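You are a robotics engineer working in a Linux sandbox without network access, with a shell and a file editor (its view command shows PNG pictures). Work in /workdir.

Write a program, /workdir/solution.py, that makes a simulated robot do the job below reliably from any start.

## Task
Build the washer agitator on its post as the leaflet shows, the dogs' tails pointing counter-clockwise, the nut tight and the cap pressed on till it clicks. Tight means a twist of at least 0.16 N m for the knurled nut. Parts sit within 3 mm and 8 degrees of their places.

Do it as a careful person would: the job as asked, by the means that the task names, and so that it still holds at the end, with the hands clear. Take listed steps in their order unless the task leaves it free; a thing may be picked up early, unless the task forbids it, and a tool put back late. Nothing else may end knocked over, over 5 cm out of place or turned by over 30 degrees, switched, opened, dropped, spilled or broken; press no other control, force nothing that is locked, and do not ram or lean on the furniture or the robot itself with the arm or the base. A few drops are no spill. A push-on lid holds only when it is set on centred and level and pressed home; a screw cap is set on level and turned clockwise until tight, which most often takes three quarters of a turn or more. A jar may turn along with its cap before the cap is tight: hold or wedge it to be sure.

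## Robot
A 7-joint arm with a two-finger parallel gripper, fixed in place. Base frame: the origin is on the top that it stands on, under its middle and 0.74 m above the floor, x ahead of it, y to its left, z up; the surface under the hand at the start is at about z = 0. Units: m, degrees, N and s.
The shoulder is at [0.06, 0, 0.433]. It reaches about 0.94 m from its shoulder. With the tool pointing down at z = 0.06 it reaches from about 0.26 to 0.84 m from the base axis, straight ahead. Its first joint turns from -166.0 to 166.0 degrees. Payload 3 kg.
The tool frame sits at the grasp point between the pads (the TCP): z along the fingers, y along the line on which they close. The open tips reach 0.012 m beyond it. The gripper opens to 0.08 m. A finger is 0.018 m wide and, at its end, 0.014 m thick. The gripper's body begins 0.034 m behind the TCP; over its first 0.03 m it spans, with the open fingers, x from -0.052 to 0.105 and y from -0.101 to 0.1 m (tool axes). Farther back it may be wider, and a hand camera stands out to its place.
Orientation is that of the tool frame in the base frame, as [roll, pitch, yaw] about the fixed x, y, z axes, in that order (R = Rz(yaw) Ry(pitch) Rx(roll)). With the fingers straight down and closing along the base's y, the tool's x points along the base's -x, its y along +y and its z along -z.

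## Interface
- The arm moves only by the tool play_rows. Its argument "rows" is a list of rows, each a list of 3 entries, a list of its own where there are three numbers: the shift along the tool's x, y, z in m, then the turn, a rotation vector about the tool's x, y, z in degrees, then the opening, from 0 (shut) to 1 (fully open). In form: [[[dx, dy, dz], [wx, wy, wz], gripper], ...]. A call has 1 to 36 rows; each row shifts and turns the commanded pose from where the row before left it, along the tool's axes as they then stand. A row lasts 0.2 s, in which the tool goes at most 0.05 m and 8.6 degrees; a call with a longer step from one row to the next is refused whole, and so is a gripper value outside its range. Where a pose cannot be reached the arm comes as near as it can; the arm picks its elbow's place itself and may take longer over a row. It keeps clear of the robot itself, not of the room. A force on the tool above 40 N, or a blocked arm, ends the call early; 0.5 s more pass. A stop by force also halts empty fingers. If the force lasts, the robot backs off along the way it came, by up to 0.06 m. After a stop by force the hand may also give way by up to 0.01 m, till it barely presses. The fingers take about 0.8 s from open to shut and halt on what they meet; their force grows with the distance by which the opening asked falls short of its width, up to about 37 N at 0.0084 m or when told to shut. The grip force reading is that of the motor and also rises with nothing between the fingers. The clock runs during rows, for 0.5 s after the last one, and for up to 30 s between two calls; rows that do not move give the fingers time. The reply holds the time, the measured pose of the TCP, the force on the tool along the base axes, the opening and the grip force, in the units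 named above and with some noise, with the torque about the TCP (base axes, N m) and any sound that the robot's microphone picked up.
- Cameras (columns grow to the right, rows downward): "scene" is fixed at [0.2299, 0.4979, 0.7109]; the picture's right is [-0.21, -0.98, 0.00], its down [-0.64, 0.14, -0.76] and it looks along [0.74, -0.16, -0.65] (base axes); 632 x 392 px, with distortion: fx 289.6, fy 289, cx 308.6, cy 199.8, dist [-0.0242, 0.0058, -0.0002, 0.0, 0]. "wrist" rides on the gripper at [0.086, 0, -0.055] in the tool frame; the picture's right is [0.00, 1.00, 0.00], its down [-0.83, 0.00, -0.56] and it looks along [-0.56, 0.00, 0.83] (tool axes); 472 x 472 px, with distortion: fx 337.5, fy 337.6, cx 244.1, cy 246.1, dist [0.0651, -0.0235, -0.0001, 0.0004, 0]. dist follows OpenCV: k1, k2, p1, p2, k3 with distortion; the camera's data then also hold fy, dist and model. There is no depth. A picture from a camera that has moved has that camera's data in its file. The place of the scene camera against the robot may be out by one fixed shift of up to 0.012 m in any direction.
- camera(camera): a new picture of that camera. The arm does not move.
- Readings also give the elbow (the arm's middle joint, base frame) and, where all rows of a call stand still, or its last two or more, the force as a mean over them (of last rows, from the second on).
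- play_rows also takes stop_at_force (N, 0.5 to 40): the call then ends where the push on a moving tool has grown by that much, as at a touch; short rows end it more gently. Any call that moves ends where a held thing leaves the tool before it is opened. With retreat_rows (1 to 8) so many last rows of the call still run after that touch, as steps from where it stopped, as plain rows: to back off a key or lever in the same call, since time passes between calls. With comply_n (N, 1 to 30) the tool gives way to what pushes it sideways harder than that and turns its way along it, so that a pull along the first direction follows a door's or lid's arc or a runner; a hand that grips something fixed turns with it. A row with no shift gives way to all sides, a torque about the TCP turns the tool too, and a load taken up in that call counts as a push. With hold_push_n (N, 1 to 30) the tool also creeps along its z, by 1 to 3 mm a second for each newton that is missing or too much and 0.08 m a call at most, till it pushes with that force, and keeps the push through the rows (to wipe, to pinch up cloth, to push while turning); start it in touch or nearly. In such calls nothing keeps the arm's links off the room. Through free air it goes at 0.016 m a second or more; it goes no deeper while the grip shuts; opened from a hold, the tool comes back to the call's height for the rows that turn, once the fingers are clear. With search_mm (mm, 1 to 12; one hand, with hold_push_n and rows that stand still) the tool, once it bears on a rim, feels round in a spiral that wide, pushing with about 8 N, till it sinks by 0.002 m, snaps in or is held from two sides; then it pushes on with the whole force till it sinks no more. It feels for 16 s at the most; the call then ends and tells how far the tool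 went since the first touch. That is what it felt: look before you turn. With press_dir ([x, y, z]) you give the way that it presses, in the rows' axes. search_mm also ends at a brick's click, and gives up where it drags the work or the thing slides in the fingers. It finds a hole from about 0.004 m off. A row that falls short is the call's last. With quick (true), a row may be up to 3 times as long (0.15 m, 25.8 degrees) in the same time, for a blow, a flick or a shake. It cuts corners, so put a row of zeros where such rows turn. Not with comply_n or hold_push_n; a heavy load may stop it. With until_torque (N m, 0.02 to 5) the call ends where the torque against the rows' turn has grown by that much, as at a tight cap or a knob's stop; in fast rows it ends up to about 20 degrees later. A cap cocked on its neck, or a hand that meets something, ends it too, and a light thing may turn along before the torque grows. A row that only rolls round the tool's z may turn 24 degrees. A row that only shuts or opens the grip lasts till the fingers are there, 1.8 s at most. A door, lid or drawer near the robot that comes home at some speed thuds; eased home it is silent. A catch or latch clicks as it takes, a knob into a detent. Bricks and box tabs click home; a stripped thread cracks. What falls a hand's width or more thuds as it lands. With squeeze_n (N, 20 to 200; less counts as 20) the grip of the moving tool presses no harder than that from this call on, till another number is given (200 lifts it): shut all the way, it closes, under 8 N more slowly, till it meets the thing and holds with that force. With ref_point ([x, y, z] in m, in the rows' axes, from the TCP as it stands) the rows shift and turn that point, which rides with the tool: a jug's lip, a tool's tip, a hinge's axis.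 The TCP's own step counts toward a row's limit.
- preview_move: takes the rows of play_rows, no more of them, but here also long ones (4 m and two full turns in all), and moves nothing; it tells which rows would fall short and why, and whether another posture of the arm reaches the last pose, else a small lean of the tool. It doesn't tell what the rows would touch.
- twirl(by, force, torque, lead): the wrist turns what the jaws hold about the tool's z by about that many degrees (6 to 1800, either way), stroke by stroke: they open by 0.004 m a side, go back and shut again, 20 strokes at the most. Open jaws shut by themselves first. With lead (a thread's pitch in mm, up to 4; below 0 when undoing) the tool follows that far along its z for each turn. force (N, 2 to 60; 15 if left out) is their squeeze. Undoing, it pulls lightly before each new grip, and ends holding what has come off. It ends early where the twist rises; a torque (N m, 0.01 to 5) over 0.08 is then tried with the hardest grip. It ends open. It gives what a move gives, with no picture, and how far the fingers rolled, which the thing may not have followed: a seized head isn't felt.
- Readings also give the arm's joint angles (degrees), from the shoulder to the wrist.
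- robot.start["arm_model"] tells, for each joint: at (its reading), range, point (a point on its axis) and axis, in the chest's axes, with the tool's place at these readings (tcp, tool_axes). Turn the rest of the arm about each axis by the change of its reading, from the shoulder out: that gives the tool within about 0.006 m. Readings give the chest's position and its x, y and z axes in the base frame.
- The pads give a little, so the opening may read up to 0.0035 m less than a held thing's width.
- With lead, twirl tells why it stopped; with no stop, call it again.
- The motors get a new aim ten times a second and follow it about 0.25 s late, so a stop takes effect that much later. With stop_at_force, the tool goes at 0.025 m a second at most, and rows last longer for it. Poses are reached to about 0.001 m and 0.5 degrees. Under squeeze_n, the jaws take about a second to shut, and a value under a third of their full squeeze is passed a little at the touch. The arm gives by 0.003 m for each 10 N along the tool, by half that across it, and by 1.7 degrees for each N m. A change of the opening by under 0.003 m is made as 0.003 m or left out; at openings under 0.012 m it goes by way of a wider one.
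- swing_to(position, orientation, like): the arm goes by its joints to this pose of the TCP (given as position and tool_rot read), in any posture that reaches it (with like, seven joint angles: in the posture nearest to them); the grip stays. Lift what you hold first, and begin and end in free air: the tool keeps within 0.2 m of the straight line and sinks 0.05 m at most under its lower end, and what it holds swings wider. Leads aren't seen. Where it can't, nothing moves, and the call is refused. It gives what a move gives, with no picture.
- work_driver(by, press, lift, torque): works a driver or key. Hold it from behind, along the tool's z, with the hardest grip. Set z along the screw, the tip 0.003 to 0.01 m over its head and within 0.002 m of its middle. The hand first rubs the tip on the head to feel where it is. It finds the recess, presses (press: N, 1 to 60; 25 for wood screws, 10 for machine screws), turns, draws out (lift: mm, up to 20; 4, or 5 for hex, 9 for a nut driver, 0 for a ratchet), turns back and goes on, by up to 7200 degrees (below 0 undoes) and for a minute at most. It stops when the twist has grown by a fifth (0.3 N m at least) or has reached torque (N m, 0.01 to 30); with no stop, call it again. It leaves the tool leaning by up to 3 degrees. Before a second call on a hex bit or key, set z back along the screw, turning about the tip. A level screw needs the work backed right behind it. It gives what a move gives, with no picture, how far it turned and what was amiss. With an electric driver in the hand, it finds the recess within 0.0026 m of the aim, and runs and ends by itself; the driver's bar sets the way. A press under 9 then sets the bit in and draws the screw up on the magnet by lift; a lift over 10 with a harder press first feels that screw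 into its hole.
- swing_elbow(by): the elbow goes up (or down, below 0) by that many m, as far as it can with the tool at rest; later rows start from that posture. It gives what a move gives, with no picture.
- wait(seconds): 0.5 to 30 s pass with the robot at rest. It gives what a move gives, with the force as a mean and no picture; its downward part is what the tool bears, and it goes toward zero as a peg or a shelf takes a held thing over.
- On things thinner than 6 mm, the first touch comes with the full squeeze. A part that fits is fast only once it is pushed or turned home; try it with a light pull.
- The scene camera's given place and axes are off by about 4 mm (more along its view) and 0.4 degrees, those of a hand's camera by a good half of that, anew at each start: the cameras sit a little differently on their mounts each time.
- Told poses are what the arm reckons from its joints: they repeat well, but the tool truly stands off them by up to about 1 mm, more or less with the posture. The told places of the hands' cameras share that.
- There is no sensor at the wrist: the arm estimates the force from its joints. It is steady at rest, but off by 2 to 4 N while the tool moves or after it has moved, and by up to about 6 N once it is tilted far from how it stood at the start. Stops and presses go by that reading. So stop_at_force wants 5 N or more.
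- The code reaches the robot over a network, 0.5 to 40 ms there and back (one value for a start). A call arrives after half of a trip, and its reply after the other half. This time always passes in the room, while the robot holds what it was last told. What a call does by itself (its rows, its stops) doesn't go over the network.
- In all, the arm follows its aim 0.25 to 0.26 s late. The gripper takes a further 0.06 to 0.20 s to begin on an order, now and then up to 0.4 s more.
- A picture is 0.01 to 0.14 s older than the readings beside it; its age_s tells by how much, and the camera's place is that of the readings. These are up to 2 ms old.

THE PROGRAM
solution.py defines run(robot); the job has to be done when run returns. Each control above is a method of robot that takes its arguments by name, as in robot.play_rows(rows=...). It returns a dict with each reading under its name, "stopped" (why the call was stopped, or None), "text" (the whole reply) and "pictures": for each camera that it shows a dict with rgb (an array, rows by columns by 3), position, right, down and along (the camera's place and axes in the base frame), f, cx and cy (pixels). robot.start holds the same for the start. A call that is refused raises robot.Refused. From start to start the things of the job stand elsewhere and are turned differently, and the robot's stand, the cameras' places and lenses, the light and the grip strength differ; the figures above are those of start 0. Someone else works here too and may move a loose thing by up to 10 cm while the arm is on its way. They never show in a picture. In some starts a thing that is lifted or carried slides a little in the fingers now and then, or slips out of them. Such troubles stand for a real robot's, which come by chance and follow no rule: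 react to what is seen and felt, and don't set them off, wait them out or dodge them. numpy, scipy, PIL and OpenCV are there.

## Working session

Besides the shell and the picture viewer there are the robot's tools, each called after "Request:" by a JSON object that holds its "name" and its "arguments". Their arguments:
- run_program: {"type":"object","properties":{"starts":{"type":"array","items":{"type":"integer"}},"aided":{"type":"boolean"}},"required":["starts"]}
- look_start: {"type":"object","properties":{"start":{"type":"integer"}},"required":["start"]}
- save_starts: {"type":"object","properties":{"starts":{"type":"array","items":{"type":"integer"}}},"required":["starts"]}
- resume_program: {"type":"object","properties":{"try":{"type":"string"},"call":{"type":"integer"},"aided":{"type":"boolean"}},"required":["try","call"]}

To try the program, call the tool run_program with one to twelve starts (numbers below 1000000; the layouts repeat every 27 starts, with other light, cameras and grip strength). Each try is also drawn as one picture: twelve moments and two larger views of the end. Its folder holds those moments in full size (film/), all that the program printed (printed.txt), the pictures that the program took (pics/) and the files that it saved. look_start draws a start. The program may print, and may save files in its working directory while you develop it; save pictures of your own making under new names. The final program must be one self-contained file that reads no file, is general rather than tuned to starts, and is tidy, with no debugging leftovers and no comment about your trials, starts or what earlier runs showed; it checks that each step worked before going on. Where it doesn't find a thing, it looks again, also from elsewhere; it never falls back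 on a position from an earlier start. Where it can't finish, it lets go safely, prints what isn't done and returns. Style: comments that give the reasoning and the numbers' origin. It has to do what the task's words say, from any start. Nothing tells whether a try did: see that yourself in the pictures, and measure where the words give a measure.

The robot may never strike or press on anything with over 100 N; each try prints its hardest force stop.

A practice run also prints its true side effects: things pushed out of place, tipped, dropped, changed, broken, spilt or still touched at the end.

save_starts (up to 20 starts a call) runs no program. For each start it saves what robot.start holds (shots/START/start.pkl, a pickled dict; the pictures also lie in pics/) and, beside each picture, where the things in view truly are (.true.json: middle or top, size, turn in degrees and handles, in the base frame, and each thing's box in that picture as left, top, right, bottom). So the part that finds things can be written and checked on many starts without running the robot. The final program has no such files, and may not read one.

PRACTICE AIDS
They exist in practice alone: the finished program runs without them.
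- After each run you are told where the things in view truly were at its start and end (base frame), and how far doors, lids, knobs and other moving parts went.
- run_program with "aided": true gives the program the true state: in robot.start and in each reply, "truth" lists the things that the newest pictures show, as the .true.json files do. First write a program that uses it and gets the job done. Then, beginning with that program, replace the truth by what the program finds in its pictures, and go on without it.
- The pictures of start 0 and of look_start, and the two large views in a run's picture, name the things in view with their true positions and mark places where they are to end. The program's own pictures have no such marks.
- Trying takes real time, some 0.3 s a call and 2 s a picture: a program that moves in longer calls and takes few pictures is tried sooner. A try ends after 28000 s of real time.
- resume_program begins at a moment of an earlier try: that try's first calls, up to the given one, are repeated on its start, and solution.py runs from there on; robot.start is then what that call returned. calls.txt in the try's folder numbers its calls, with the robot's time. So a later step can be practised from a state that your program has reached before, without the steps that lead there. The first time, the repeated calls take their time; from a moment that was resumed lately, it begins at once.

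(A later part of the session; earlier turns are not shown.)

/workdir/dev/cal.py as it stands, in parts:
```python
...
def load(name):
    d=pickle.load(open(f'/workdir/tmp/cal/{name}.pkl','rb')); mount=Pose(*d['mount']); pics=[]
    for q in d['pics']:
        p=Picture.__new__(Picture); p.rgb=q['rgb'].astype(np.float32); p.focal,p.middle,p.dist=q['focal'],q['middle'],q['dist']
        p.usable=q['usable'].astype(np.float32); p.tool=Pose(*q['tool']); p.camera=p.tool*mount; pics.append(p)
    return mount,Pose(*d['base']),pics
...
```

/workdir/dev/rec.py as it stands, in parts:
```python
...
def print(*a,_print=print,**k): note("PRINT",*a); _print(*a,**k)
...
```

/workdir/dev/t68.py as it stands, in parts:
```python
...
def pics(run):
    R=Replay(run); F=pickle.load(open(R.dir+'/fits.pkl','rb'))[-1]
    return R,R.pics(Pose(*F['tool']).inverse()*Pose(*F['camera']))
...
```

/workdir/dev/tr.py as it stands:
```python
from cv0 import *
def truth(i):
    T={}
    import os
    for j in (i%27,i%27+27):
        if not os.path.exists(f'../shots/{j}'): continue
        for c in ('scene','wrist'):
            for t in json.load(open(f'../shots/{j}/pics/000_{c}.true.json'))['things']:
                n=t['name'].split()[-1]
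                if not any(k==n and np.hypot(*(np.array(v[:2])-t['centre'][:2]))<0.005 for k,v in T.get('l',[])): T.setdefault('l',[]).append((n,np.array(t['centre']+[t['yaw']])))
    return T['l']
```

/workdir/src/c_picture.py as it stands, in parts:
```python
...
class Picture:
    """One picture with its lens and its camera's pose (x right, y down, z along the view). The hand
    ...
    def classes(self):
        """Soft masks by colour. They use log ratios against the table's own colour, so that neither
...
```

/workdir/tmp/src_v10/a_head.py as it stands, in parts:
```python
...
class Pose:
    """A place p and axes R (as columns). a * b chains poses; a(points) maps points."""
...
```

```bash
cd /workdir; sed -n 290,560p src/g_job.py
```

```text
        self.bench = Bench(self.arm)
        self.hand = Hand(self.arm, self.bench)

    def run(self):
        arm, bench = self.arm, self.bench
        try:
            self.keep_trying("Looking over the table", lambda attempt: bench.survey())
            for count, kind in enumerate(STEPS, 1):
                self.keep_trying(f"Fitting the {kind.name}", lambda attempt: self.install(kind, count, attempt))
            print("The agitator is built.")
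        except Trouble as trouble:
            print(f"Stopped: {trouble}. Not done: {', '.join(kind.name for kind in STEPS[len(bench.stack):])}.")
            with suppress(Trouble):
                self.empty_hand()
        if arm.is_clear(arm.aim.raised(0.05)):
            with suppress(Trouble):
                arm.move(arm.aim.raised(0.05))

    def keep_trying(self, name, step):
        for attempt in range(TRIES):
            self.arm.variety = 0.5 * attempt
            try:
                return step(attempt)
            except Trouble as trouble:
                print(f"{name}: {trouble}.")
        raise Trouble(f"{name.lower()} failed {TRIES} times")

    def install(self, kind, count, attempt):
        """Brings the stack up to `count` parts. After a trouble the hand is emptied and the part is sought anew,
        first on the post and then on the table."""
        bench = self.bench
        if attempt:
            self.empty_hand()
            self.resume_on_post(kind)
            if len(bench.stack) < count:
                bench.survey_again(thorough=attempt % 3 == 0)
        while len(bench.stack) < count:
            self.fetch(kind)
            self.set_on(self.carry_to_post())

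    def empty_hand(self):
        """Sets down what the hand still holds, and draws it clear."""
        bench, hand = self.bench, self.hand
        if hand.holding:
            with suppress(Trouble):
                hand.lift_off_post()
            if not bench.over_base(hand.foot.p) or hand.foot.p[2] > POST_TIP:  # what is fast on the post stays there
                return hand.put_aside()
        with suppress(Trouble):  # the way back may lie beyond the arm's reach
            hand.let_go()
        self.arm.set_opening(FULL_OPENING)

    def resume_on_post(self, kind):
        """Finishes the setting of a part that was left on the post, if there is one."""
        bench, hand = self.bench, self.hand
        if kind is DOG:
            parts = self.count_dogs()
        else:  # whether the nut is tight or the cap has clicked doesn't show in a picture
            parts = [part for part in [bench.find_on_post(kind)] if part and (kind in (NUT, CAP) or not self.accept(part))]
        for part in parts[:1]:
            approach = hand.plan_pick(part, self.setting_grips(kind), skip=[bench.base, *bench.stack])
            if approach:
                hand.grasp(part, approach)
                self.set_on(self.nearest_seat(part))
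            elif kind is not DOG:  # a dog may still be taken off with another grip
                raise Trouble(f"there is no way to grip the {kind.name} on the post")

    # Places

    def seats(self, kind):
        """The poses that a part of this kind may end in."""
        bench = self.bench
        if kind is DOG:
            pins = [self.support(DOG).pose * pin for pin in PINS]
            return [pin for pin in pins if all(level_distance(pin.p, thing.pose.p) > 0.01 for thing in bench.stack)]
        yaws = np.arange(4) * 90 * DEG if kind is CAM else HEADINGS
        return [bench.base.pose * Pose.upright(UP * kind.seat, yaw) for yaw in yaws]

    def nearest_seat(self, part):
        return min(self.seats(part.kind), key=lambda seat: level_distance(seat.p, part.pose.p) + 0.001 * abs(wrap(seat.yaw - part.pose.yaw)))

    def accept(self, part):
        """Counts a part as fitted if it is in its place, and tells whether it is. The task allows 3 mm and
        8 degrees; a part that is caught on something is 6 mm or more off. None can sink below its seat."""
        seat = self.nearest_seat(part)
        off = seat.inverse() * part.pose
        in_place = (np.hypot(*off.p[:2]) < 0.0022 and off.p[2] < 0.003 and off.lean < 5 * DEG
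                    and (not part.kind.period or abs(off.yaw) < 5 * DEG))
        if in_place:
            self.bench.add_to_stack(part, seat)
        return in_place

    def count_dogs(self):
        """Counts the dogs anew, since a finger may have nudged an earlier one. Gives those that lie askew on their pins."""
        dogs = self.bench.find_dogs()
        for dog in [thing for thing in self.bench.stack if thing.kind is DOG]:
            self.bench.forget(dog)
        return [dog for dog in dogs if not self.accept(dog)]

    def support(self, kind):
        """What a part of this kind is lined up with."""
        return self.bench.stack[STEPS.index(CAM)] if kind is DOG else self.bench.base

    def plan_setting(self, kind, tool):
        """The best way to bring a part, with the tool at this pose in its frame, down onto one of its seats."""
        bench, approaches = self.bench, []
        for seat in self.seats(kind):
            approaches.append(Approach([seat.at_height(POST_TIP + 0.020) * tool, seat * tool, backed(seat * tool)], label=seat))
        return self.arm.choose(approaches, kind.width + 0.008, skip=[bench.base, *bench.stack])

    def setting_grips(self, kind):
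        """The grips with which a part of this kind can be brought to its place. Grips that lie a period
        apart need the same moves there. A dog is gripped with the camera toward the post."""
        period, grips = kind.period or 15 * DEG, []
        for rank, tilt in enumerate(np.radians(kind.tilts)):
            for heading in [np.pi] if kind is DOG else HEADINGS[:round(period / (15 * DEG))]:
                plan = self.plan_setting(kind, grip_on(kind, heading, tilt).tool)
                if plan:
                    grips += [grip_on(kind, heading + k * period, tilt, 0.3 * rank + plan.cost)
                              for k in range(round(2 * np.pi / period))]
        if not grips:
            raise Trouble(f"there is no way to bring the {kind.name} to its place")
        return grips

    def fetch(self, kind):
        """Takes a part of this kind, gripped so that it can be set in its place."""
        arm, bench, hand = self.arm, self.bench, self.hand
        if not bench.lying_about(kind):
            raise Trouble(f"no {kind.name} is to be seen")
        part = min(bench.lying_about(kind),
                   key=lambda thing: level_distance(thing.pose.p, bench.base.pose.p) + arm.variety * arm.chance.random() / 4)
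        for _ in range(8):  # moving it aside and righting it take up to five rounds
            bench.inspect(part)
            if part.kind.roll:
                if hand.take(part, righting_grips(part.kind)):
                    hand.roll_over()
            elif hand.take(part, self.setting_grips(kind)):
                return
        raise Trouble(f"the {kind.name} can't be gripped the right way")

    def carry_to_post(self):
        """Brings the held part over its seat, which it gives."""
        hand, kind = self.hand, self.hand.part.kind
        hand.check_grip()
        approach = self.plan_setting(kind, hand.held.inverse())
        if approach is None:
            raise Trouble(f"there is no way to bring the {kind.name} to its place")
        self.arm.travel(approach)
        self.arm.sounds = ""
        return approach.label

    # Setting

    def hover(self, place, seen, height):
        """Brings the part in line with its seat, with its foot at this height. The part and its support are
        then measured in one picture, so that the camera's and the arm's own errors drop out. `place` is the
        seat in the support's frame, and `seen` the support's pose. Gives that pose as it is seen from here."""
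        arm, bench, hand = self.arm, self.bench, self.hand
        goal, support = hand.tool_for((seen * place).at_height(height)), self.support(hand.part.kind)
        arm.move(arm.aim.at_height(max(arm.aim.p[2], goal.p[2])), goal, step=0.005, stop_at_force=TOUCH + 2)
        picture = arm.look()
        if not hand.measure(picture) and height > POST_TIP + 0.005:  # lower down, the post may hide a dog
            raise Trouble(f"the {hand.part.kind.name} can't be made out in the hand")
        hand.check_grip()
        others = [thing for thing in (bench.base, *bench.stack, hand.part) if thing is not support]
        pose, match = locate(picture, support.kind, support.pose, (0.003, 0.003, 0.001, TINY, TINY, 6 * DEG), others)
        if match > FAIR_MATCH:
            seen = pose
        arm.move(hand.tool_for((seen * place).at_height(height)))
        return seen

    def feel_in(self):
        """Lets the part, which bears on a rim, feel round for the way in and go down it. A search that runs
        out of time leaves the arm pushing, with its aim about 5 mm under the tool."""
        arm = self.arm
        if not arm.play([arm.aim] * 4, hold_push_n=10, search_mm=2.5, press_dir=(arm.aim.R.T @ -UP).tolist()):
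            arm.play([arm.aim.raised(0.006)] * 3)
            arm.aim = arm.pose

    def set_on(self, seat):
        """Lowers the held part to its seat, fixes it there, lets go and looks whether it has stayed."""
        arm, bench, hand = self.arm, self.bench, self.hand
        part, kind, count = hand.part, hand.part.kind, len(bench.stack)
        seen = support = self.support(kind).pose
        place = support.inverse() * seat
        if hand.foot.p[2] > POST_TIP + 0.005:
            seen = self.hover(place, seen, hand.foot.p[2])
        for attempt in range(3):
            if attempt or hand.foot.p[2] > kind.entry:
                seen = self.hover(place, seen, kind.entry + 0.004)
            if {NUT: self.screw_on, CAP: self.press_on}.get(kind, self.slide_on)(seen * place, attempt):
                break
        else:
            raise Trouble(f"the {kind.name} does not go down to its place")
        if kind.period:
            self.true_up(Pose(seen.p, support.R) * place)
        hand.let_go()
        if kind is DOG:
            self.count_dogs()
        else:
            ranges = (0.002, 0.002, 0.008, TINY, TINY, 6 * DEG if kind.period else TINY)
            part.pose, match = locate(arm.look(), kind, seen * place, ranges, [bench.base, *bench.stack])
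            if match > GOOD_MATCH:
                self.accept(part)
        if len(bench.stack) <= count:
            raise Trouble(f"the {kind.name} has not stayed in its place")

    def true_up(self, seat):
        """The cam can turn by 5 degrees either way on the post, and a dog that slides onto its pin takes it
        along. This steers the held part back to the middle of that play. The arm stops up to 1 mm short of
        its aim, so what is left is added to the aim again."""
        for _ in range(4):
            off = seat.inverse() * self.hand.foot
            beside = off.p[1] if self.hand.part.kind is DOG else 0.0
            if abs(beside) > 0.0005 or abs(off.yaw) > 1.2 * DEG:
                self.arm.play([seat * Pose.upright([0, -0.8 * beside, 0], -off.yaw) * seat.inverse() * self.arm.aim] * 3)

    def is_down(self, seat):
        """Whatever a part can catch on lies 6 mm or more over its seat, and beside its pin a dog is 9 mm off."""
        foot = self.hand.foot.p
        return foot[2] < seat.p[2] + 0.0025 and level_distance(foot, seat.p) < 0.0045

    def slide_on(self, seat, attempt):
        """A retry turns the part by half of the play of the cam's square bore."""
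        self.hand.lower(seat * Pose.upright([0, 0, 0], (0, 2.5, -2.5)[attempt] * DEG))
        if not self.is_down(seat):
            self.feel_in()
        self.hand.measure()
        return self.is_down(seat)

    def press_on(self, seat, attempt):
        """The cap snaps over its last millimetre with about 10 N. The arm gives by 9 mm under 30 N."""
        hand = self.hand
        if not self.slide_on(seat, attempt):
            return False
        hand.lower(hand.foot, beyond=0.011, force=30 if attempt else 20, step=0.001)
        hand.measure()
        return self.is_down(seat) and ("snap" in self.arm.sounds or "click" in self.arm.sounds)

    def screw_on(self, seat, attempt):
        arm = self.arm
        if not self.slide_on(seat.raised(NUT_TRAVEL), attempt):
            return False
        for _ in range(6):  # a call gives two to three of the six turns
            stopped = arm.call("twirl", by=1800, force=20, torque=NUT_TWIST, lead=NUT_PITCH)
            arm.aim, arm.asked_opening = arm.pose, arm.opening
            if stopped and self.nut_is_tight():
                return True
        raise Trouble("the nut does not get tight")

    def nut_is_tight(self):
        """The twist is read at rest, where the reading is steady. The arm gives by 1.7 degrees for each
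        N m and the pads by more, so a step of 0.8 degrees adds about 0.15 N m to a nut that holds."""
        arm = self.arm
        arm.set_opening(0.0)
        slack, tight = arm.reply["ft_torque"][2], False
        for _ in range(8):
            if not tight:
                arm.play([arm.aim * Pose.upright([0, 0, 0], 0.8 * DEG)] * 3)
                tight = abs(arm.reply["ft_torque"][2] - slack) > NUT_TWIST
        arm.set_opening(NUT.width + 0.012)
        return tight


def run(robot):
    Job(robot).run()
```

```bash
cd /workdir; cat dev/t68.py dev/rec.py dev/x_cap.py dev/mod.py dev/ed.py; ls runs | tail -30; du -sh runs; df -h /workdir | tail -1
```

```text
from mod import *
def pics(run):
    R=Replay(run); F=pickle.load(open(R.dir+'/fits.pkl','rb'))[-1]
    return R,R.pics(Pose(*F['tool']).inverse()*Pose(*F['camera']))
N,NS,ND=postures_of(NUT)
if __name__=='__main__':
  ims=[]
  for run,k0,c in (('049_start146',370,(0.709,0.182)),('049_start145',314,None),('049_start148',285,(0.588,0.222))):
    R,P=pics(run); P=[(k,p) for k,p in P if k>k0 and p.tool.p[2]>0.39][:6]
    T=[t for k,p in P for t in R.log[k][2]['truth'] if 'nut' in t['name']]; c=np.array(T[0]['centre'])*[1,1,0]
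    print(run,[k for k,_ in P],c,[round(score_map([p for _,p in P],k.looks,c,0.01)[1].max(),2) for k in (N,ND)])
    for k,p in P:
        u=p.project(c+UP*0.01)
        if np.all((u>0)&(u<472)):
            ims.append(np.vstack([cv2.resize(cv2.getRectSubPix(x,(50,50),tuple(map(float,u))),(150,150),interpolation=cv2.INTER_NEAREST) for x in (p.rgb.astype(np.uint8),(np.dstack([p.classes['brass'],p.classes['table'],p.classes['dark']])*255).astype(np.uint8))]))
  cv2.imwrite('/workdir/tmp/m.png',np.hstack(ims)[:,:,::-1])


# ---- development wrapper: records every reply ----
import pickle, time, traceback, os
np.set_printoptions(precision=4,suppress=True,linewidth=170)
LOG=[]
def note(*a):
    LOG.append(' '.join(str(x) for x in a))
def mm(v,d=1): return '['+' '.join(f'{x*1000:.{d}f}' for x in v)+']'
STD=('t','stops so far','position','tool_rot','wrist_force','ft_torque','opening','grasp_force','joint angles','elbow','chest position','chest axes','mean force',"joints allow a turn about the tool's z of")
class Recorder:
    def __init__(self,robot):
        self._r=robot; self.start=robot.start; self.Refused=robot.Refused; self.log=[('start',{},robot.start)]
    def __getattr__(self,name):
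        def call(**kw):
            try: r=getattr(self._r,name)(**kw)
            except self._r.Refused as e:
                self.log.append((name,kw,str(e))); note('REFUSED',name,e); raise
            self.log.append((name,kw,r))
            if name!='camera':
                extra=' | '.join(l for l in r['text'].split('\n') if l.split(':')[0] not in STD)
                note(f"  #{len(self.log)-1} {name[:5]} {len(kw.get('rows',[]))}",{k:v for k,v in kw.items() if k not in('rows','position','orientation','like','press_dir')} or '',
                     f"t{r.get('t')} p{mm(r['position'])} F{r['wrist_force']} o{r['opening']*1000:.1f} g{r['grasp_force']}", np.round(r['joint angles']).astype(int).tolist() if name=='swing_to' else '',extra.replace('the force on the tool changed by as much as was asked; the commanded pose now lies on the row\'s line, as far along as the tool got','TOUCH')[:400])
            return r
        return call
_locate=locate
SHOTS=[]; FITS=[]
import sys
_look=Arm.look
def _l(self):
    p=_look(self); p.k=len(REC.log)-1; return p
Arm.look=_l
def locate(picture,kind,guess,ranges,others=(),frame=None):
    pose,match=_locate(picture,kind,guess,ranges,others,frame)
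    f=frame or guess
    if QUIET:
        QUIET[0].append((match,picture,kind,guess,ranges,others,frame,pose)); return pose,match
    return record(match,picture,kind,guess,ranges,others,frame,pose,sys._getframe(1).f_code.co_name)
QUIET=[]
_bm=Bench.measure
def _m(self,thing,picture,postures,*a):
    QUIET.append([])
    try: r=_bm(self,thing,picture,postures,*a)
    finally: got=QUIET.pop()
    if got:
        best=max(got,key=lambda g:g[0]); record(*best,'bench_measure')
        if len(postures)>1: LOG[-1]+=' postures '+' '.join(f'{max(g[0] for g in got if g[2] is k):.2f}' for k in postures)
    return r
Bench.measure=_m
def record(match,picture,kind,guess,ranges,others,frame,pose,who):
    f=frame or guess
    note(f" L{len(SHOTS)} #{len(REC.log)-1} {kind.name[-6:]} m{match:.2f} p{mm(pose.p)} yaw{pose.yaw/DEG:.1f} lean{pose.lean/DEG:.1f} d{mm((pose.p-guess.p)@f.R)} r{(turn_vector(pose.R@guess.R.T)@f.R/DEG).round(1)}")
    sh=in_sight(picture,pose,kind.edges,[b for t in others for b in t.kind.blockers(t.pose)]+kind.blockers(pose))
    tp=lambda q: None if q is None else (q.p,q.R)
    FITS.append(dict(k=getattr(picture,'k',None),camera=tp(picture.camera),usable=np.packbits(picture.usable>0.5),tool=tp(picture.tool),kind=kind.name,guess=tp(guess),ranges=ranges,others=[(t.kind.name,tp(t.pose)) for t in others],frame=tp(frame),pose=tp(pose),match=match,who=who))
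    im=cv2.resize(picture.rgb.astype(np.uint8),None,fx=2,fy=2,interpolation=cv2.INTER_CUBIC)
    if len(sh.points):
        px,n=pixels_and_normals(picture,pose,sh); off,w=nearest_edges(picture,px,n,2)
        for p,o,ww in zip(px,off,w):
            cv2.circle(im,tuple(np.round(((p+0.5)*2-0.5)*4).astype(int).tolist()),6,(0,255,0) if (abs(o)<1 and ww>0.1) else (255,0,0),-1,cv2.LINE_AA,2)
        c=(px.max(0)+px.min(0)); h=int(max(60,(px.max(0)-px.min(0)).max()*1.25))
        im=cv2.getRectSubPix(im,(2*h,2*h),(float(c[0]),float(c[1])))
    im=cv2.resize(im,(400,400),interpolation=cv2.INTER_AREA); cv2.putText(im,f'L{len(SHOTS)} #{len(REC.log)-1} {match:.2f}',(4,18),0,0.6,(255,0,255),2)
    SHOTS.append(cv2.imencode('.jpg',im[:,:,::-1],[1,92])[1])
    return pose,match
def traced(cls,name):
    f=getattr(cls,name)
    def g(self,*a,**k):
        note(f'{name}',*[getattr(x,'name',None) or getattr(getattr(x,'kind',None),'name','') for x in a])
        try: return f(self,*a,**k)
        except Trouble as e:
            note(f'TROUBLE in {name}: {e}'); raise
    setattr(cls,name,g)
for _c in (Job,Hand,Bench):
  for _n in ('install','inspect','pick','set_on','screw_on','relocate','empty_hand','press_on','put_down','survey_again','resume_on_post','roll_over','put_aside','true_up'):
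    if hasattr(_c,_n): traced(_c,_n)
_fp=Bench.find_parts
def _f(self,*a):
    _fp(self,*a); note('  parts',*[f'{t.kind.name[-4:]}{mm(t.pose.p[:2],0)}' for t in self.loose])
Bench.find_parts=_f
_pk=Hand.grasp
def _p(self,part,ap,*a):
    h,t=heading_and_tilt((part.pose*ap.label.tool).R); note(f'  grip cost {ap.cost:.1f} heading {h/DEG:.0f} tilt {t/DEG:.0f}'); return _pk(self,part,ap,*a)
Hand.grasp=_p
def print(*a,_print=print,**k): note("PRINT",*a); _print(*a,**k)
_run=run
def run(robot):
    r=Recorder(robot); globals()['REC']=r; t=time.time()
    try: _run(r)
    except SystemExit: pass
    except Exception: __import__('builtins').print(traceback.format_exc()[-200:]); note('\n'.join(l for l in traceback.format_exc().split('\n') if not l.startswith('    ') and ' in g' not in l))
    finally:
        print=__import__('builtins').print
        if not os.environ.get('REPLAY'): pickle.dump(r.log,open('log.pkl','wb'))
        pickle.dump(SHOTS,open('shots.pkl','wb')); pickle.dump(FITS,open('fits.pkl','wb')); open('notes.txt','w').write('\n'.join(LOG)+'\n')
        print('calls',len(r.log),'real',round(time.time()-t),'cpu',round(time.process_time()))


_sv=Bench.survey
JOB=[]
_ji=Job.__init__
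def ji(self,robot): _ji(self,robot); JOB.append(self)
Job.__init__=ji
def tip(job,part,way):
    for _ in range(3):
        job.bench.inspect(part)
        k=replace(part.kind,roll=way)
        if part.kind is CAP: k=replace(k,finger_floor=0.007)
        if job.hand.take(part,righting_grips(k)):
            job.hand.roll_over(); return
_in=Job.install
def ins(self,kind,count,attempt):
    if kind in (NUT,CAP) and not attempt:
        for way in (1,1):
            try: tip(self,self.bench.lying_about(kind)[0],way)
            except Trouble as t: print('setup',t); self.empty_hand(); self.bench.survey_again(False)
        note('SETUP DONE'); attempt=1
    return _in(self,kind,count,attempt)
Job.install=ins
import glob,os
src=''.join(open(f).read() for f in sorted(glob.glob('/workdir/src/[a-y]_*.py')))
exec(compile(src,'all','exec'),globals())
import pickle,json
from cv0 import mont, loadpic, grid
from tr import truth
np.set_printoptions(precision=4,suppress=True,linewidth=170)
def told(p,R,pic):
    return Pose(np.array(p),R).inverse()*Picture(pic).camera
def loadp(f,opening=0.08):
    d=pickle.load(open(f,'rb')); m=told(d['p'],d['R'],d['pic']); return Picture(d['pic'],m,m,opening)
def startpics(i):
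    s=pickle.load(open(f'/workdir/shots/{i}/start.pkl','rb'))
    m=told(s['position'],Rotation.from_euler('xyz',s['tool_rot'],degrees=True).as_matrix(),s['pictures']['wrist'])
    return Picture(s['pictures']['scene']),Picture(s['pictures']['wrist'],m,m,0.08)
def overlay(picture,pose,edges,blockers,half=None,zoom=2,reach=2):
    sh=in_sight(picture,pose,edges,blockers)
    px,n=pixels_and_normals(picture,pose,sh); off,w=nearest_edges(picture,px,n,reach)
    im=cv2.resize(picture.rgb.astype(np.uint8),None,fx=zoom,fy=zoom,interpolation=cv2.INTER_CUBIC)
    for p,o,ww in zip(px,off,w):
        c=(0,255,0) if (abs(o)<1 and ww>0.1) else (255,0,0)
        cv2.circle(im,tuple(np.round(((p+0.5)*zoom-0.5)*4).astype(int).tolist()),4,c,-1,cv2.LINE_AA,2)
    if half:
        u,v=((px.max(0)+px.min(0))/2*zoom).astype(int) if len(px) else (236*zoom,236*zoom); h=int(half*zoom)
        im=cv2.copyMakeBorder(im,h,h,h,h,0)[v:v+2*h,u:u+2*h]
    return im
class Replay:
    class Refused(Exception): pass
    def __init__(self,run):
        d=sorted(glob.glob(f'/workdir/runs/{run}*'))[-1]; self.dir=d
        self.log=pickle.load(open(d+'/log.pkl','rb')); self.start=self.log[0][2]; self.k=0
    def __getattr__(self,name):
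        def call(**kw):
            self.k+=1; n,k0,r=self.log[self.k]
            if n!=name: raise RuntimeError(f'replay diverged at {self.k}: {name} vs {n}')
            if isinstance(r,str): raise self.Refused(r)
            return r
        return call
    def pics(self,mount=None):
        a=Arm(self); out=[]; a.mount=mount or a.mount
        for k,(n,kw,r) in enumerate(self.log):
            if n=='camera': out.append((k,Picture(r['pictures']['wrist'],a)))
            elif not isinstance(r,str): a.read(r)
        return out

KINDS={k.name:k for k in (BASE,*STEPS)}
def fits(run,kinds=None):
    d=sorted(glob.glob(f'/workdir/runs/{run}*'))[-1]
    L=pickle.load(open(d+'/log.pkl','rb')); F=pickle.load(open(d+'/fits.pkl','rb')); out=[]; P=lambda q: None if q is None else Pose(*q)
    for i,f in enumerate(F):
        if (kinds and f['kind'] not in kinds) or f['k'] is None: continue
        r=L[f['k']][2]; p=Picture(r['pictures']['wrist']); p.camera=P(f['camera']); p.tool=P(f['tool'])
        p.usable=np.unpackbits(f['usable'])[:p.usable.size].reshape(p.usable.shape).astype(np.float32)
        out.append(dict(f,i=i,run=run,picture=p,kind=KINDS[f['kind']],guess=P(f['guess']),frame=P(f['frame']),pose=P(f['pose']),others=[Thing(KINDS[n],P(q)) for n,q in f['others']],truth=r.get('truth')))
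    return out
def sub(f,a,b):
    f='/workdir/src/'+f; s=open(f).read(); assert s.count(a)==1,(f,a,s.count(a)); open(f,'w').write(s.replace(a,b))
def cut(f,a,b,new):
    f='/workdir/src/'+f; s=open(f).read(); i=s.index(a); j=s.index(b,i) if b else len(s); open(f,'w').write(s[:i]+new+s[j:])
A,B,C,D,P,F,G='a_head.py b_arm.py c_picture.py d_fit.py e_parts.py f_bench.py g_job.py'.split()
044_start124
044_start125
044_start126
044_start127
045_start128
045_start129
045_start130
045_start131
045_start132
045_start133
045_start134
045_start135
045_start136
045_start137
045_start138
045_start139
046_start140
046_start141
047_start140
047_start141
048_start140
048_start141
048_start142
048_start143
049_start144
049_start145
049_start146
049_start147
049_start148
049_start149
19G	runs
/dev/vda        252G   21G   61G  26% /
```

```bash
cd /workdir/dev; cat > t69.py <<'EOF'
from t68 import *
def ref(p):
    red, green, blue = cv2.split(np.log(cv2.GaussianBlur(p.rgb, (0, 0), 0.7) + 8))
    g, w, l = green - (red + blue) / 2, red - blue, (red + green + blue) / 3
    likely = (g > 0.07) & (g < 0.25) & (w > -0.05) & (w < 0.5) & (l > 3.5)
    return [np.median(v[likely]) for v in (g,w,l)]+[likely.mean()]
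if __name__=='__main__':
  rows=[]
  for run in ('049_start148','045_start134','049_start146'):
    R,P=pics(run); S=[(k,p) for k,p in P if p.tool.p[2]>0.39][:6]
    print(run); 
    for k,p in S: print(k,np.round(ref(p),2))
    rows.append(np.hstack([cv2.resize(p.rgb.astype(np.uint8),(250,250)) for k,p in S]))
    rows.append(np.hstack([cv2.resize((np.dstack([p.classes['brass'],p.classes['table'],p.classes['dark']])*255).astype(np.uint8),(250,250)) for k,p in S]))
  cv2.imwrite('/workdir/tmp/m.png',np.vstack(rows)[:,:,::-1])
EOF
python3 t69.py
```

```text
049_start148
3 [ 0.19 -0.01  4.61  0.12]
5 [ 0.18 -0.    4.64  0.2 ]
7 [ 0.19 -0.03  4.68  0.22]
9 [0.1  0.18 4.68 0.26]
11 [0.09 0.4  4.5  0.25]
13 [ 0.21 -0.02  4.5   0.14]
045_start134
3 [0.18 0.27 4.53 0.51]
5 [0.18 0.26 4.61 0.56]
7 [0.17 0.25 4.72 0.53]
9 [0.17 0.24 4.63 0.41]
11 [0.19 0.24 4.5  0.43]
13 [0.19 0.24 4.59 0.55]
049_start146
3 [0.16 0.17 4.78 0.48]
5 [0.13 0.15 5.04 0.54]
7 [0.13 0.15 5.   0.47]
9 [0.13 0.14 5.08 0.38]
11 [0.15 0.15 4.89 0.4 ]
13 [0.15 0.16 4.9  0.47]
```

View /workdir/tmp/m.png

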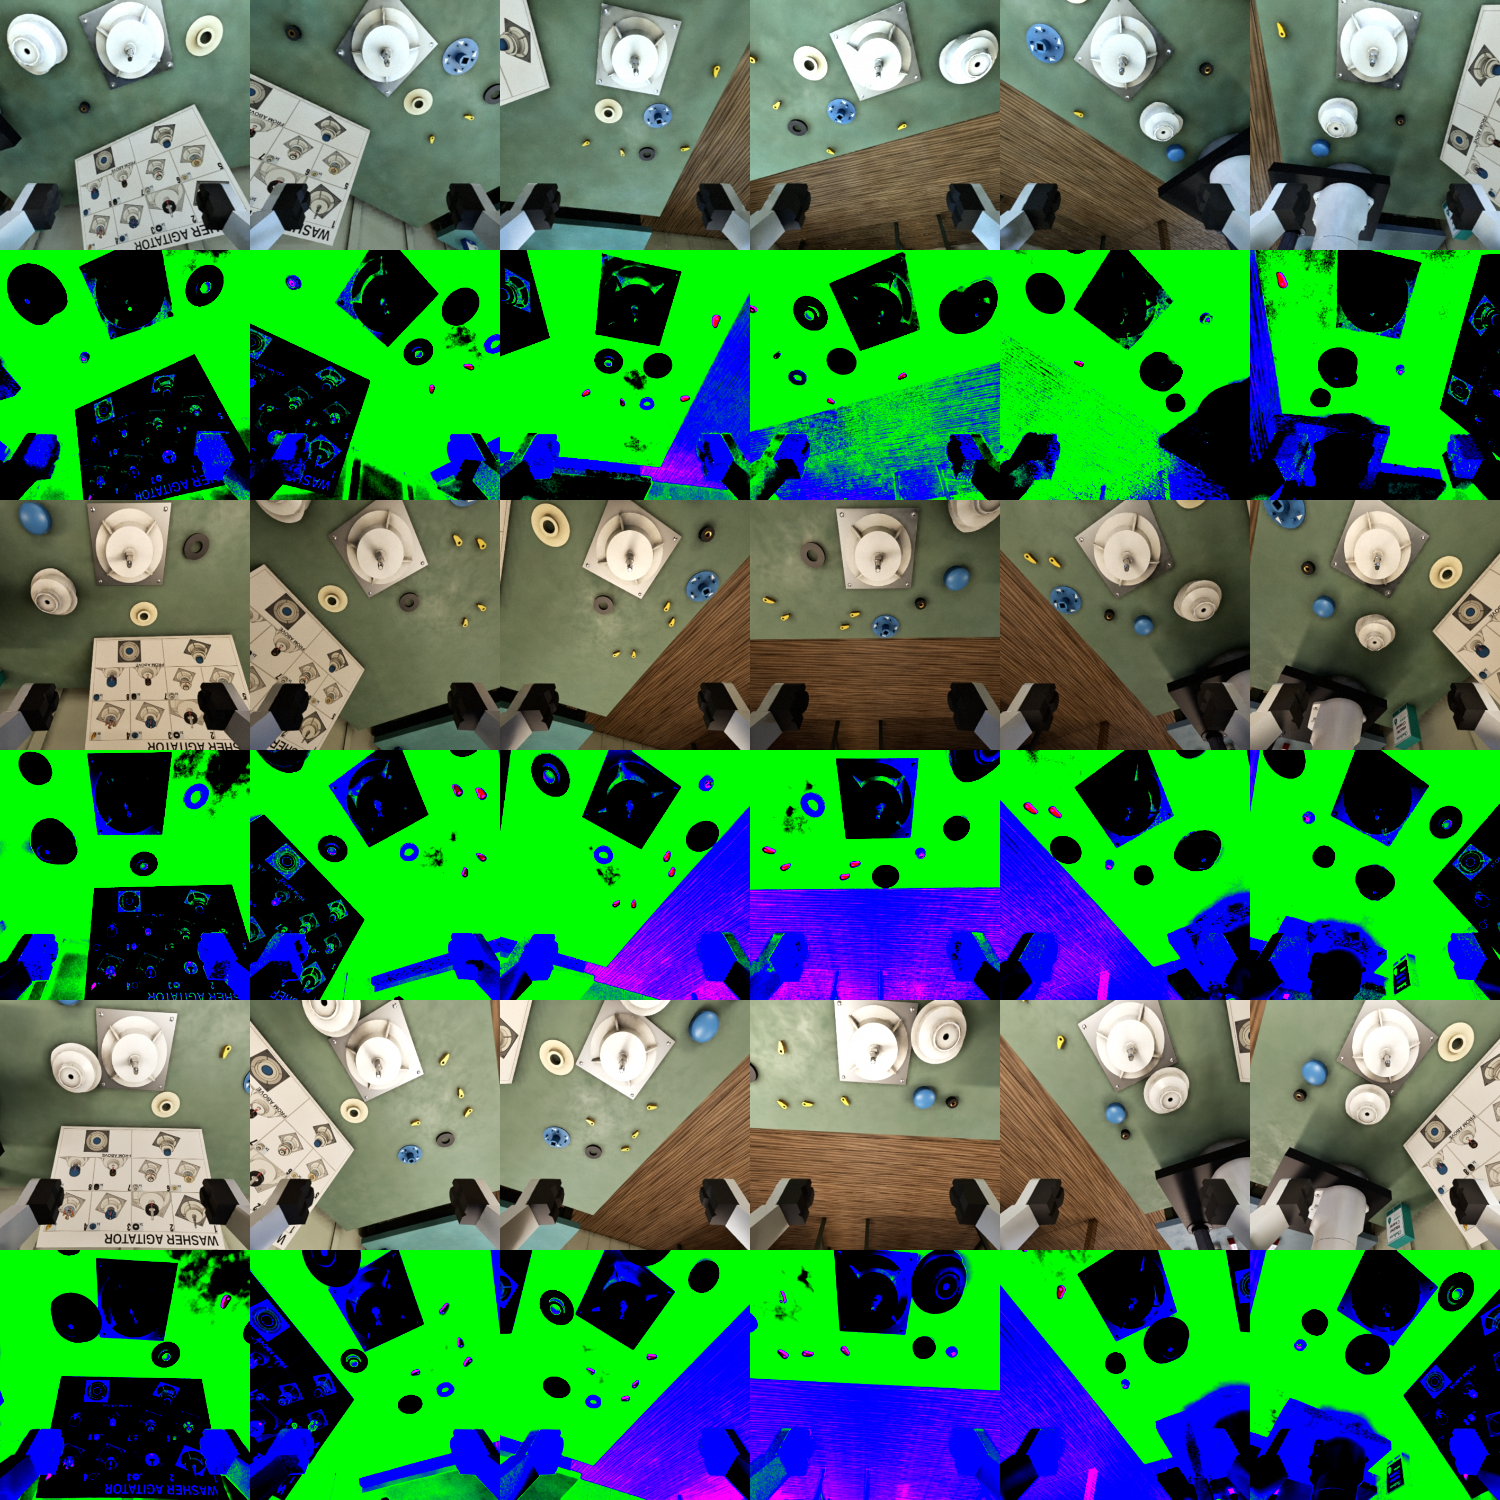

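```bash
cd /workdir/dev; cat > t70.py <<'EOF'
# cache the first survey's pictures of many runs
from t68 import *
out={}
for d in sorted(glob.glob('/workdir/runs/04[0-9]_*')):
    run=os.path.basename(d); s=run.split('start')[1]
    if any(k.endswith('start'+s) for k in out): continue
    try: R,P=pics(run)
    except Exception as e: print(run,e); continue
    S=[p for k,p in P if p.tool.p[2]>0.39][:6]
    T={}
    for k,(n,kw,r) in enumerate(R.log[:22]):
        if not isinstance(r,str):
            for t in r.get('truth',[]): T.setdefault(t['name'],t)
    for p in S: p.rgb=p.rgb.astype(np.uint8)
    out[run]=([dict(rgb=p.rgb,focal=p.focal,middle=p.middle,dist=p.dist,camera=(p.camera.p,p.camera.R),usable=p.usable.astype(np.uint8)) for p in S],T,R.start['pictures']['scene'])
pickle.dump(out,open('/workdir/tmp/surveys.pkl','wb')); print(len(out)); print(list(T.values())[:3],list(T))
EOF
time python3 t70.py
```

```text
74
[{'name': 'bearing ring', 'centre': [0.729, 0.149, 0.005], 'size': [0.052, 0.052, 0.01], 'yaw': -31.0, 'tilt': 0, 'foot_top_z': [0.0, 0.01]}, {'name': 'ratchet cam', 'centre': [0.341, 0.107, 0.017], 'size': [0.077, 0.077, 0.034], 'yaw': 71.0, 'tilt': 0, 'foot_top_z': [0.0, 0.034]}, {'name': 'ratchet dog', 'centre': [0.855, 0.055, 0.006], 'size': [0.012, 0.026, 0.012], 'yaw': 45.0, 'tilt': 0, 'foot_top_z': [0.0, 0.012]}] ['bearing ring', 'ratchet cam', 'ratchet dog', 'dog keeper', 'spiral auger', 'knurled nut', 'agitator cap', 'leaflet']
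real	0m17.681s
user	0m10.207s
sys	0m3.682s
```

```bash
cd /workdir/dev; cat > t71.py <<'EOF'
from mod import *
D=pickle.load(open('/workdir/tmp/surveys.pkl','rb'))
def mk(d):
    p=Picture.__new__(Picture); p.rgb=d['rgb'].astype(np.float32); p.focal=d['focal']; p.middle=d['middle']; p.dist=d['dist']; p.camera=Pose(*d['camera']); p.usable=d['usable'].astype(np.float32); return p
def chans(p):
    red, green, blue = cv2.split(np.log(cv2.GaussianBlur(p.rgb, (0, 0), 0.7) + 8))
    return green - (red + blue) / 2, red - blue, (red + green + blue) / 3
if __name__=='__main__':
  rows=[]
  for run,(S,T,sc) in D.items():
    r=[]
    for p in [mk(d) for d in S]+[Picture(sc)]:
        g,w,l=chans(p)
        old=(g > 0.07) & (g < 0.25) & (w > -0.05) & (w < 0.5) & (l > 3.5)
        new=(g > 0.07) & (g < 0.3) & (w > -0.3) & (w < 2*g+0.05) & (l > 3.5)
        r.append([np.median(v[m]) for m in (old,new) for v in (g,w,l)]+[old.mean(),new.mean()])
    r=np.array(r); rows.append(r)
    print(run[9:],'old w',r[:6,1].min().round(2),r[:6,1].max().round(2),'new g',r[:6,3].min().round(2),r[:6,3].max().round(2),'w',r[:6,4].min().round(2),r[:6,4].max().round(2),'share',r[:6,6].min().round(2),r[:6,7].min().round(2),'scene',r[6].round(2)[[0,1,3,4,6,7]])
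EOF
time python3 t71.py
```

```text
66 old w 0.19 0.21 new g 0.14 0.17 w 0.19 0.2 share 0.39 0.38 scene [0.14 0.16 0.15 0.15 0.18 0.16]
67 old w 0.19 0.2 new g 0.15 0.18 w 0.19 0.2 share 0.4 0.39 scene [0.15 0.25 0.17 0.22 0.4  0.3 ]
71 old w 0.18 0.2 new g 0.15 0.18 w 0.18 0.2 share 0.42 0.41 scene [0.1  0.28 0.15 0.2  0.36 0.19]
78 old w 0.2 0.23 new g 0.15 0.18 w 0.2 0.22 share 0.4 0.39 scene [0.1  0.28 0.17 0.21 0.48 0.25]
79 old w 0.1 0.12 new g 0.13 0.16 w 0.1 0.12 share 0.4 0.4 scene [0.12 0.16 0.13 0.14 0.25 0.19]
81 old w 0.12 0.14 new g 0.12 0.14 w 0.12 0.14 share 0.41 0.4 scene [0.12 0.08 0.13 0.08 0.29 0.29]
82 old w 0.19 0.21 new g 0.15 0.18 w 0.19 0.2 share 0.39 0.39 scene [0.1  0.33 0.17 0.23 0.4  0.15]
83 old w 0.23 0.27 new g 0.14 0.16 w 0.23 0.26 share 0.41 0.38 scene [0.14 0.21 0.14 0.19 0.31 0.28]
84 old w 0.13 0.15 new g 0.14 0.17 w 0.13 0.14 share 0.38 0.37 scene [0.11 0.3  0.13 0.24 0.24 0.14]
85 old w 0.17 0.18 new g 0.16 0.19 w 0.17 0.18 share 0.42 0.41 scene [0.11 0.3  0.19 0.22 0.46 0.19]
86 old w 0.04 0.06 new g 0.15 0.17 w 0.04 0.06 share 0.4 0.39 scene [0.12 0.22 0.15 0.19 0.38 0.26]
87 old w 0.19 0.21 new g 0.16 0.18 w 0.19 0.21 share 0.39 0.38 scene [0.12 0.24 0.18 0.17 0.5  0.28]
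88 old w 0.17 0.19 new g 0.17 0.2 w 0.17 0.19 share 0.39 0.38 scene [0.11 0.25 0.15 0.19 0.28 0.17]
89 old w 0.19 0.2 new g 0.13 0.15 w 0.19 0.2 share 0.38 0.37 scene [0.14 0.21 0.14 0.2  0.44 0.35]
90 old w 0.14 0.16 new g 0.13 0.17 w 0.14 0.16 share 0.4 0.39 scene [0.11 0.2  0.14 0.16 0.28 0.2 ]
91 old w 0.16 0.17 new g 0.14 0.16 w 0.16 0.17 share 0.4 0.39 scene [0.14 0.11 0.15 0.1  0.38 0.38]
92 old w 0.16 0.18 new g 0.18 0.2 w 0.16 0.18 share 0.39 0.39 scene [0.19 0.17 0.2  0.15 0.39 0.4 ]
100 old w 0.16 0.2 new g 0.12 0.15 w 0.16 0.2 share 0.39 0.38 scene [0.1  0.25 0.16 0.17 0.41 0.19]
101 old w 0.15 0.17 new g 0.12 0.16 w 0.15 0.17 share 0.41 0.4 scene [0.1  0.27 0.17 0.19 0.38 0.17]
102 old w 0.14 0.15 new g 0.17 0.19 w 0.14 0.15 share 0.39 0.39 scene [0.17 0.19 0.18 0.16 0.47 0.33]
103 old w 0.17 0.19 new g 0.14 0.17 w 0.17 0.19 share 0.39 0.38 scene [0.14 0.17 0.16 0.14 0.54 0.33]
104 old w 0.17 0.18 new g 0.14 0.16 w 0.17 0.18 share 0.4 0.4 scene [0.14 0.18 0.15 0.17 0.31 0.2 ]
93 old w 0.16 0.19 new g 0.14 0.17 w 0.16 0.18 share 0.39 0.39 scene [0.13 0.22 0.15 0.19 0.43 0.3 ]
94 old w 0.11 0.14 new g 0.12 0.15 w 0.1 0.13 share 0.38 0.39 scene [0.12 0.16 0.13 0.13 0.21 0.21]
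95 old w 0.21 0.22 new g 0.18 0.21 w 0.21 0.22 share 0.39 0.39 scene [0.13 0.17 0.13 0.16 0.55 0.54]
96 old w 0.2 0.22 new g 0.13 0.16 w 0.2 0.22 share 0.39 0.38 scene [0.12 0.22 0.14 0.2  0.34 0.23]
97 old w 0.13 0.15 new g 0.15 0.17 w 0.13 0.14 share 0.38 0.38 scene [0.13 0.2  0.14 0.17 0.22 0.16]
98 old w 0.08 0.11 new g 0.11 0.15 w 0.08 0.11 share 0.38 0.38 scene [0.12 0.1  0.13 0.08 0.3  0.24]
99 old w 0.14 0.17 new g 0.14 0.16 w 0.14 0.16 share 0.4 0.39 scene [0.1  0.28 0.17 0.2  0.55 0.29]
105 old w 0.08 0.1 new g 0.11 0.14 w 0.08 0.1 share 0.4 0.4 scene [0.14 0.05 0.14 0.04 0.25 0.26]
106 old w 0.15 0.19 new g 0.15 0.18 w 0.15 0.18 share 0.4 0.41 scene [0.11 0.25 0.14 0.18 0.23 0.16]
107 old w 0.12 0.17 new g 0.12 0.16 w 0.12 0.17 share 0.4 0.4 scene [0.12 0.19 0.12 0.17 0.31 0.33]
108 old w 0.02 0.04 new g 0.17 0.19 w 0.01 0.04 share 0.4 0.4 scene [0.12 0.24 0.17 0.17 0.41 0.24]
109 old w 0.22 0.24 new g 0.16 0.19 w 0.22 0.24 share 0.4 0.39 scene [0.14 0.31 0.18 0.24 0.39 0.24]
110 old w 0.26 0.3 new g 0.11 0.14 w 0.25 0.3 share 0.4 0.11 scene [0.12 0.24 0.12 0.23 0.32 0.27]
111 old w 0.28 0.29 new g 0.12 0.14 w 0.27 0.29 share 0.37 0.19 scene [0.13 0.23 0.14 0.21 0.28 0.27]
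112 old w 0.19 0.23 new g 0.16 0.19 w 0.19 0.22 share 0.42 0.41 scene [0.1  0.29 0.18 0.15 0.43 0.17]
113 old w 0.11 0.16 new g 0.14 0.16 w 0.1 0.15 share 0.41 0.41 scene [0.12 0.17 0.14 0.13 0.4  0.36]
114 old w 0.26 0.28 new g 0.16 0.18 w 0.26 0.28 share 0.38 0.36 scene [0.11 0.31 0.18 0.25 0.38 0.18]
115 old w 0.22 0.24 new g 0.14 0.16 w 0.22 0.24 share 0.38 0.38 scene [0.13 0.23 0.16 0.16 0.35 0.22]
116 old w 0.29 0.3 new g 0.14 0.16 w 0.28 0.29 share 0.37 0.33 scene [0.15 0.19 0.15 0.19 0.48 0.38]
117 old w 0.21 0.24 new g 0.15 0.19 w 0.21 0.23 share 0.38 0.37 scene [0.11 0.23 0.17 0.18 0.51 0.29]
118 old w 0.23 0.25 new g 0.16 0.19 w 0.23 0.24 share 0.42 0.41 scene [0.09 0.28 0.17 0.15 0.36 0.13]
119 old w 0.23 0.26 new g 0.14 0.16 w 0.23 0.26 share 0.39 0.37 scene [0.14 0.25 0.16 0.21 0.5  0.33]
120 old w 0.14 0.17 new g 0.13 0.17 w 0.14 0.17 share 0.39 0.39 scene [0.13 0.12 0.13 0.1  0.37 0.32]
121 old w 0.12 0.15 new g 0.15 0.17 w 0.11 0.14 share 0.4 0.4 scene [0.11 0.17 0.13 0.15 0.49 0.46]
122 old w 0.19 0.2 new g 0.14 0.17 w 0.19 0.2 share 0.39 0.39 scene [0.1  0.22 0.15 0.15 0.33 0.19]
123 old w 0.2 0.23 new g 0.13 0.15 w 0.19 0.22 share 0.38 0.37 scene [0.12 0.19 0.13 0.17 0.22 0.24]
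124 old w 0.16 0.18 new g 0.16 0.19 w 0.16 0.18 share 0.39 0.39 scene [0.12 0.21 0.16 0.16 0.42 0.3 ]
125 old w 0.19 0.21 new g 0.14 0.16 w 0.19 0.21 share 0.39 0.38 scene [0.12 0.25 0.13 0.23 0.24 0.21]
126 old w 0.2 0.22 new g 0.14 0.16 w 0.2 0.21 share 0.38 0.37 scene [0.11 0.22 0.16 0.17 0.39 0.2 ]
127 old w 0.04 0.05 new g 0.1 0.14 w 0.04 0.05 share 0.36 0.36 scene [ 0.08 -0.03  0.1  -0.08  0.15  0.39]
128 old w 0.15 0.17 new g 0.14 0.16 w 0.15 0.17 share 0.41 0.4 scene [0.14 0.25 0.14 0.23 0.23 0.2 ]
129 old w 0.25 0.27 new g 0.13 0.16 w 0.24 0.27 share 0.4 0.39 scene [0.11 0.05 0.11 0.04 0.38 0.38]
130 old w 0.24 0.27 new g 0.13 0.16 w 0.24 0.26 share 0.39 0.34 scene [0.15 0.21 0.17 0.18 0.35 0.23]
131 old w 0.11 0.15 new g 0.15 0.18 w 0.11 0.15 share 0.41 0.41 scene [0.1  0.21 0.13 0.16 0.45 0.36]
132 old w 0.19 0.21 new g 0.16 0.2 w 0.19 0.21 share 0.4 0.4 scene [0.11 0.22 0.16 0.17 0.44 0.3 ]
133 old w 0.12 0.14 new g 0.14 0.19 w 0.12 0.14 share 0.42 0.42 scene [0.11 0.24 0.16 0.18 0.55 0.27]
134 old w 0.24 0.27 new g 0.17 0.19 w 0.23 0.27 share 0.41 0.4 scene [0.16 0.21 0.17 0.19 0.58 0.42]
135 old w 0.12 0.13 new g 0.12 0.14 w 0.12 0.13 share 0.41 0.4 scene [0.13 0.17 0.14 0.16 0.28 0.28]
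136 old w -0.04 0.11 new g 0.15 0.18 w -0.07 -0.06 share 0.03 0.4 scene [0.14 0.07 0.14 0.07 0.29 0.28]
137 old w 0.04 0.06 new g 0.15 0.18 w 0.04 0.06 share 0.45 0.44 scene [0.16 0.12 0.17 0.11 0.38 0.31]
138 old w 0.17 0.18 new g 0.12 0.15 w 0.17 0.18 share 0.36 0.35 scene [0.14 0.14 0.15 0.13 0.35 0.32]
139 old w 0.27 0.29 new g 0.13 0.15 w 0.28 0.29 share 0.39 0.25 scene [0.14 0.26 0.15 0.25 0.22 0.22]
140 old w 0.07 0.12 new g 0.17 0.18 w 0.07 0.12 share 0.41 0.4 scene [0.1  0.27 0.18 0.12 0.44 0.19]
141 old w 0.07 0.08 new g 0.14 0.16 w 0.07 0.08 share 0.37 0.37 scene [0.12 0.25 0.14 0.22 0.28 0.23]
142 old w 0.19 0.21 new g 0.14 0.16 w 0.19 0.2 share 0.38 0.37 scene [0.09 0.27 0.17 0.15 0.39 0.17]
143 old w 0.13 0.19 new g 0.12 0.15 w 0.13 0.19 share 0.39 0.38 scene [0.13 0.09 0.13 0.09 0.22 0.2 ]
144 old w 0.19 0.22 new g 0.16 0.19 w 0.19 0.21 share 0.41 0.4 scene [0.11 0.32 0.18 0.25 0.39 0.22]
145 old w 0.16 0.18 new g 0.14 0.16 w 0.16 0.17 share 0.4 0.4 scene [0.12 0.31 0.14 0.27 0.25 0.15]
146 old w 0.14 0.17 new g 0.13 0.16 w 0.14 0.17 share 0.38 0.38 scene [0.13 0.25 0.14 0.24 0.34 0.26]
147 old w 0.2 0.22 new g 0.14 0.17 w 0.19 0.22 share 0.38 0.38 scene [0.12 0.26 0.14 0.2  0.25 0.18]
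148 old w -0.03 0.4 new g 0.19 0.21 w -0.09 -0.06 share 0.12 0.42 scene [0.17 0.1  0.17 0.09 0.32 0.27]
149 old w 0.27 0.29 new g 0.17 0.19 w 0.27 0.28 share 0.39 0.39 scene [0.13 0.28 0.16 0.2  0.27 0.18]
real	0m4.468s
user	0m4.059s
sys	0m0.442s
```

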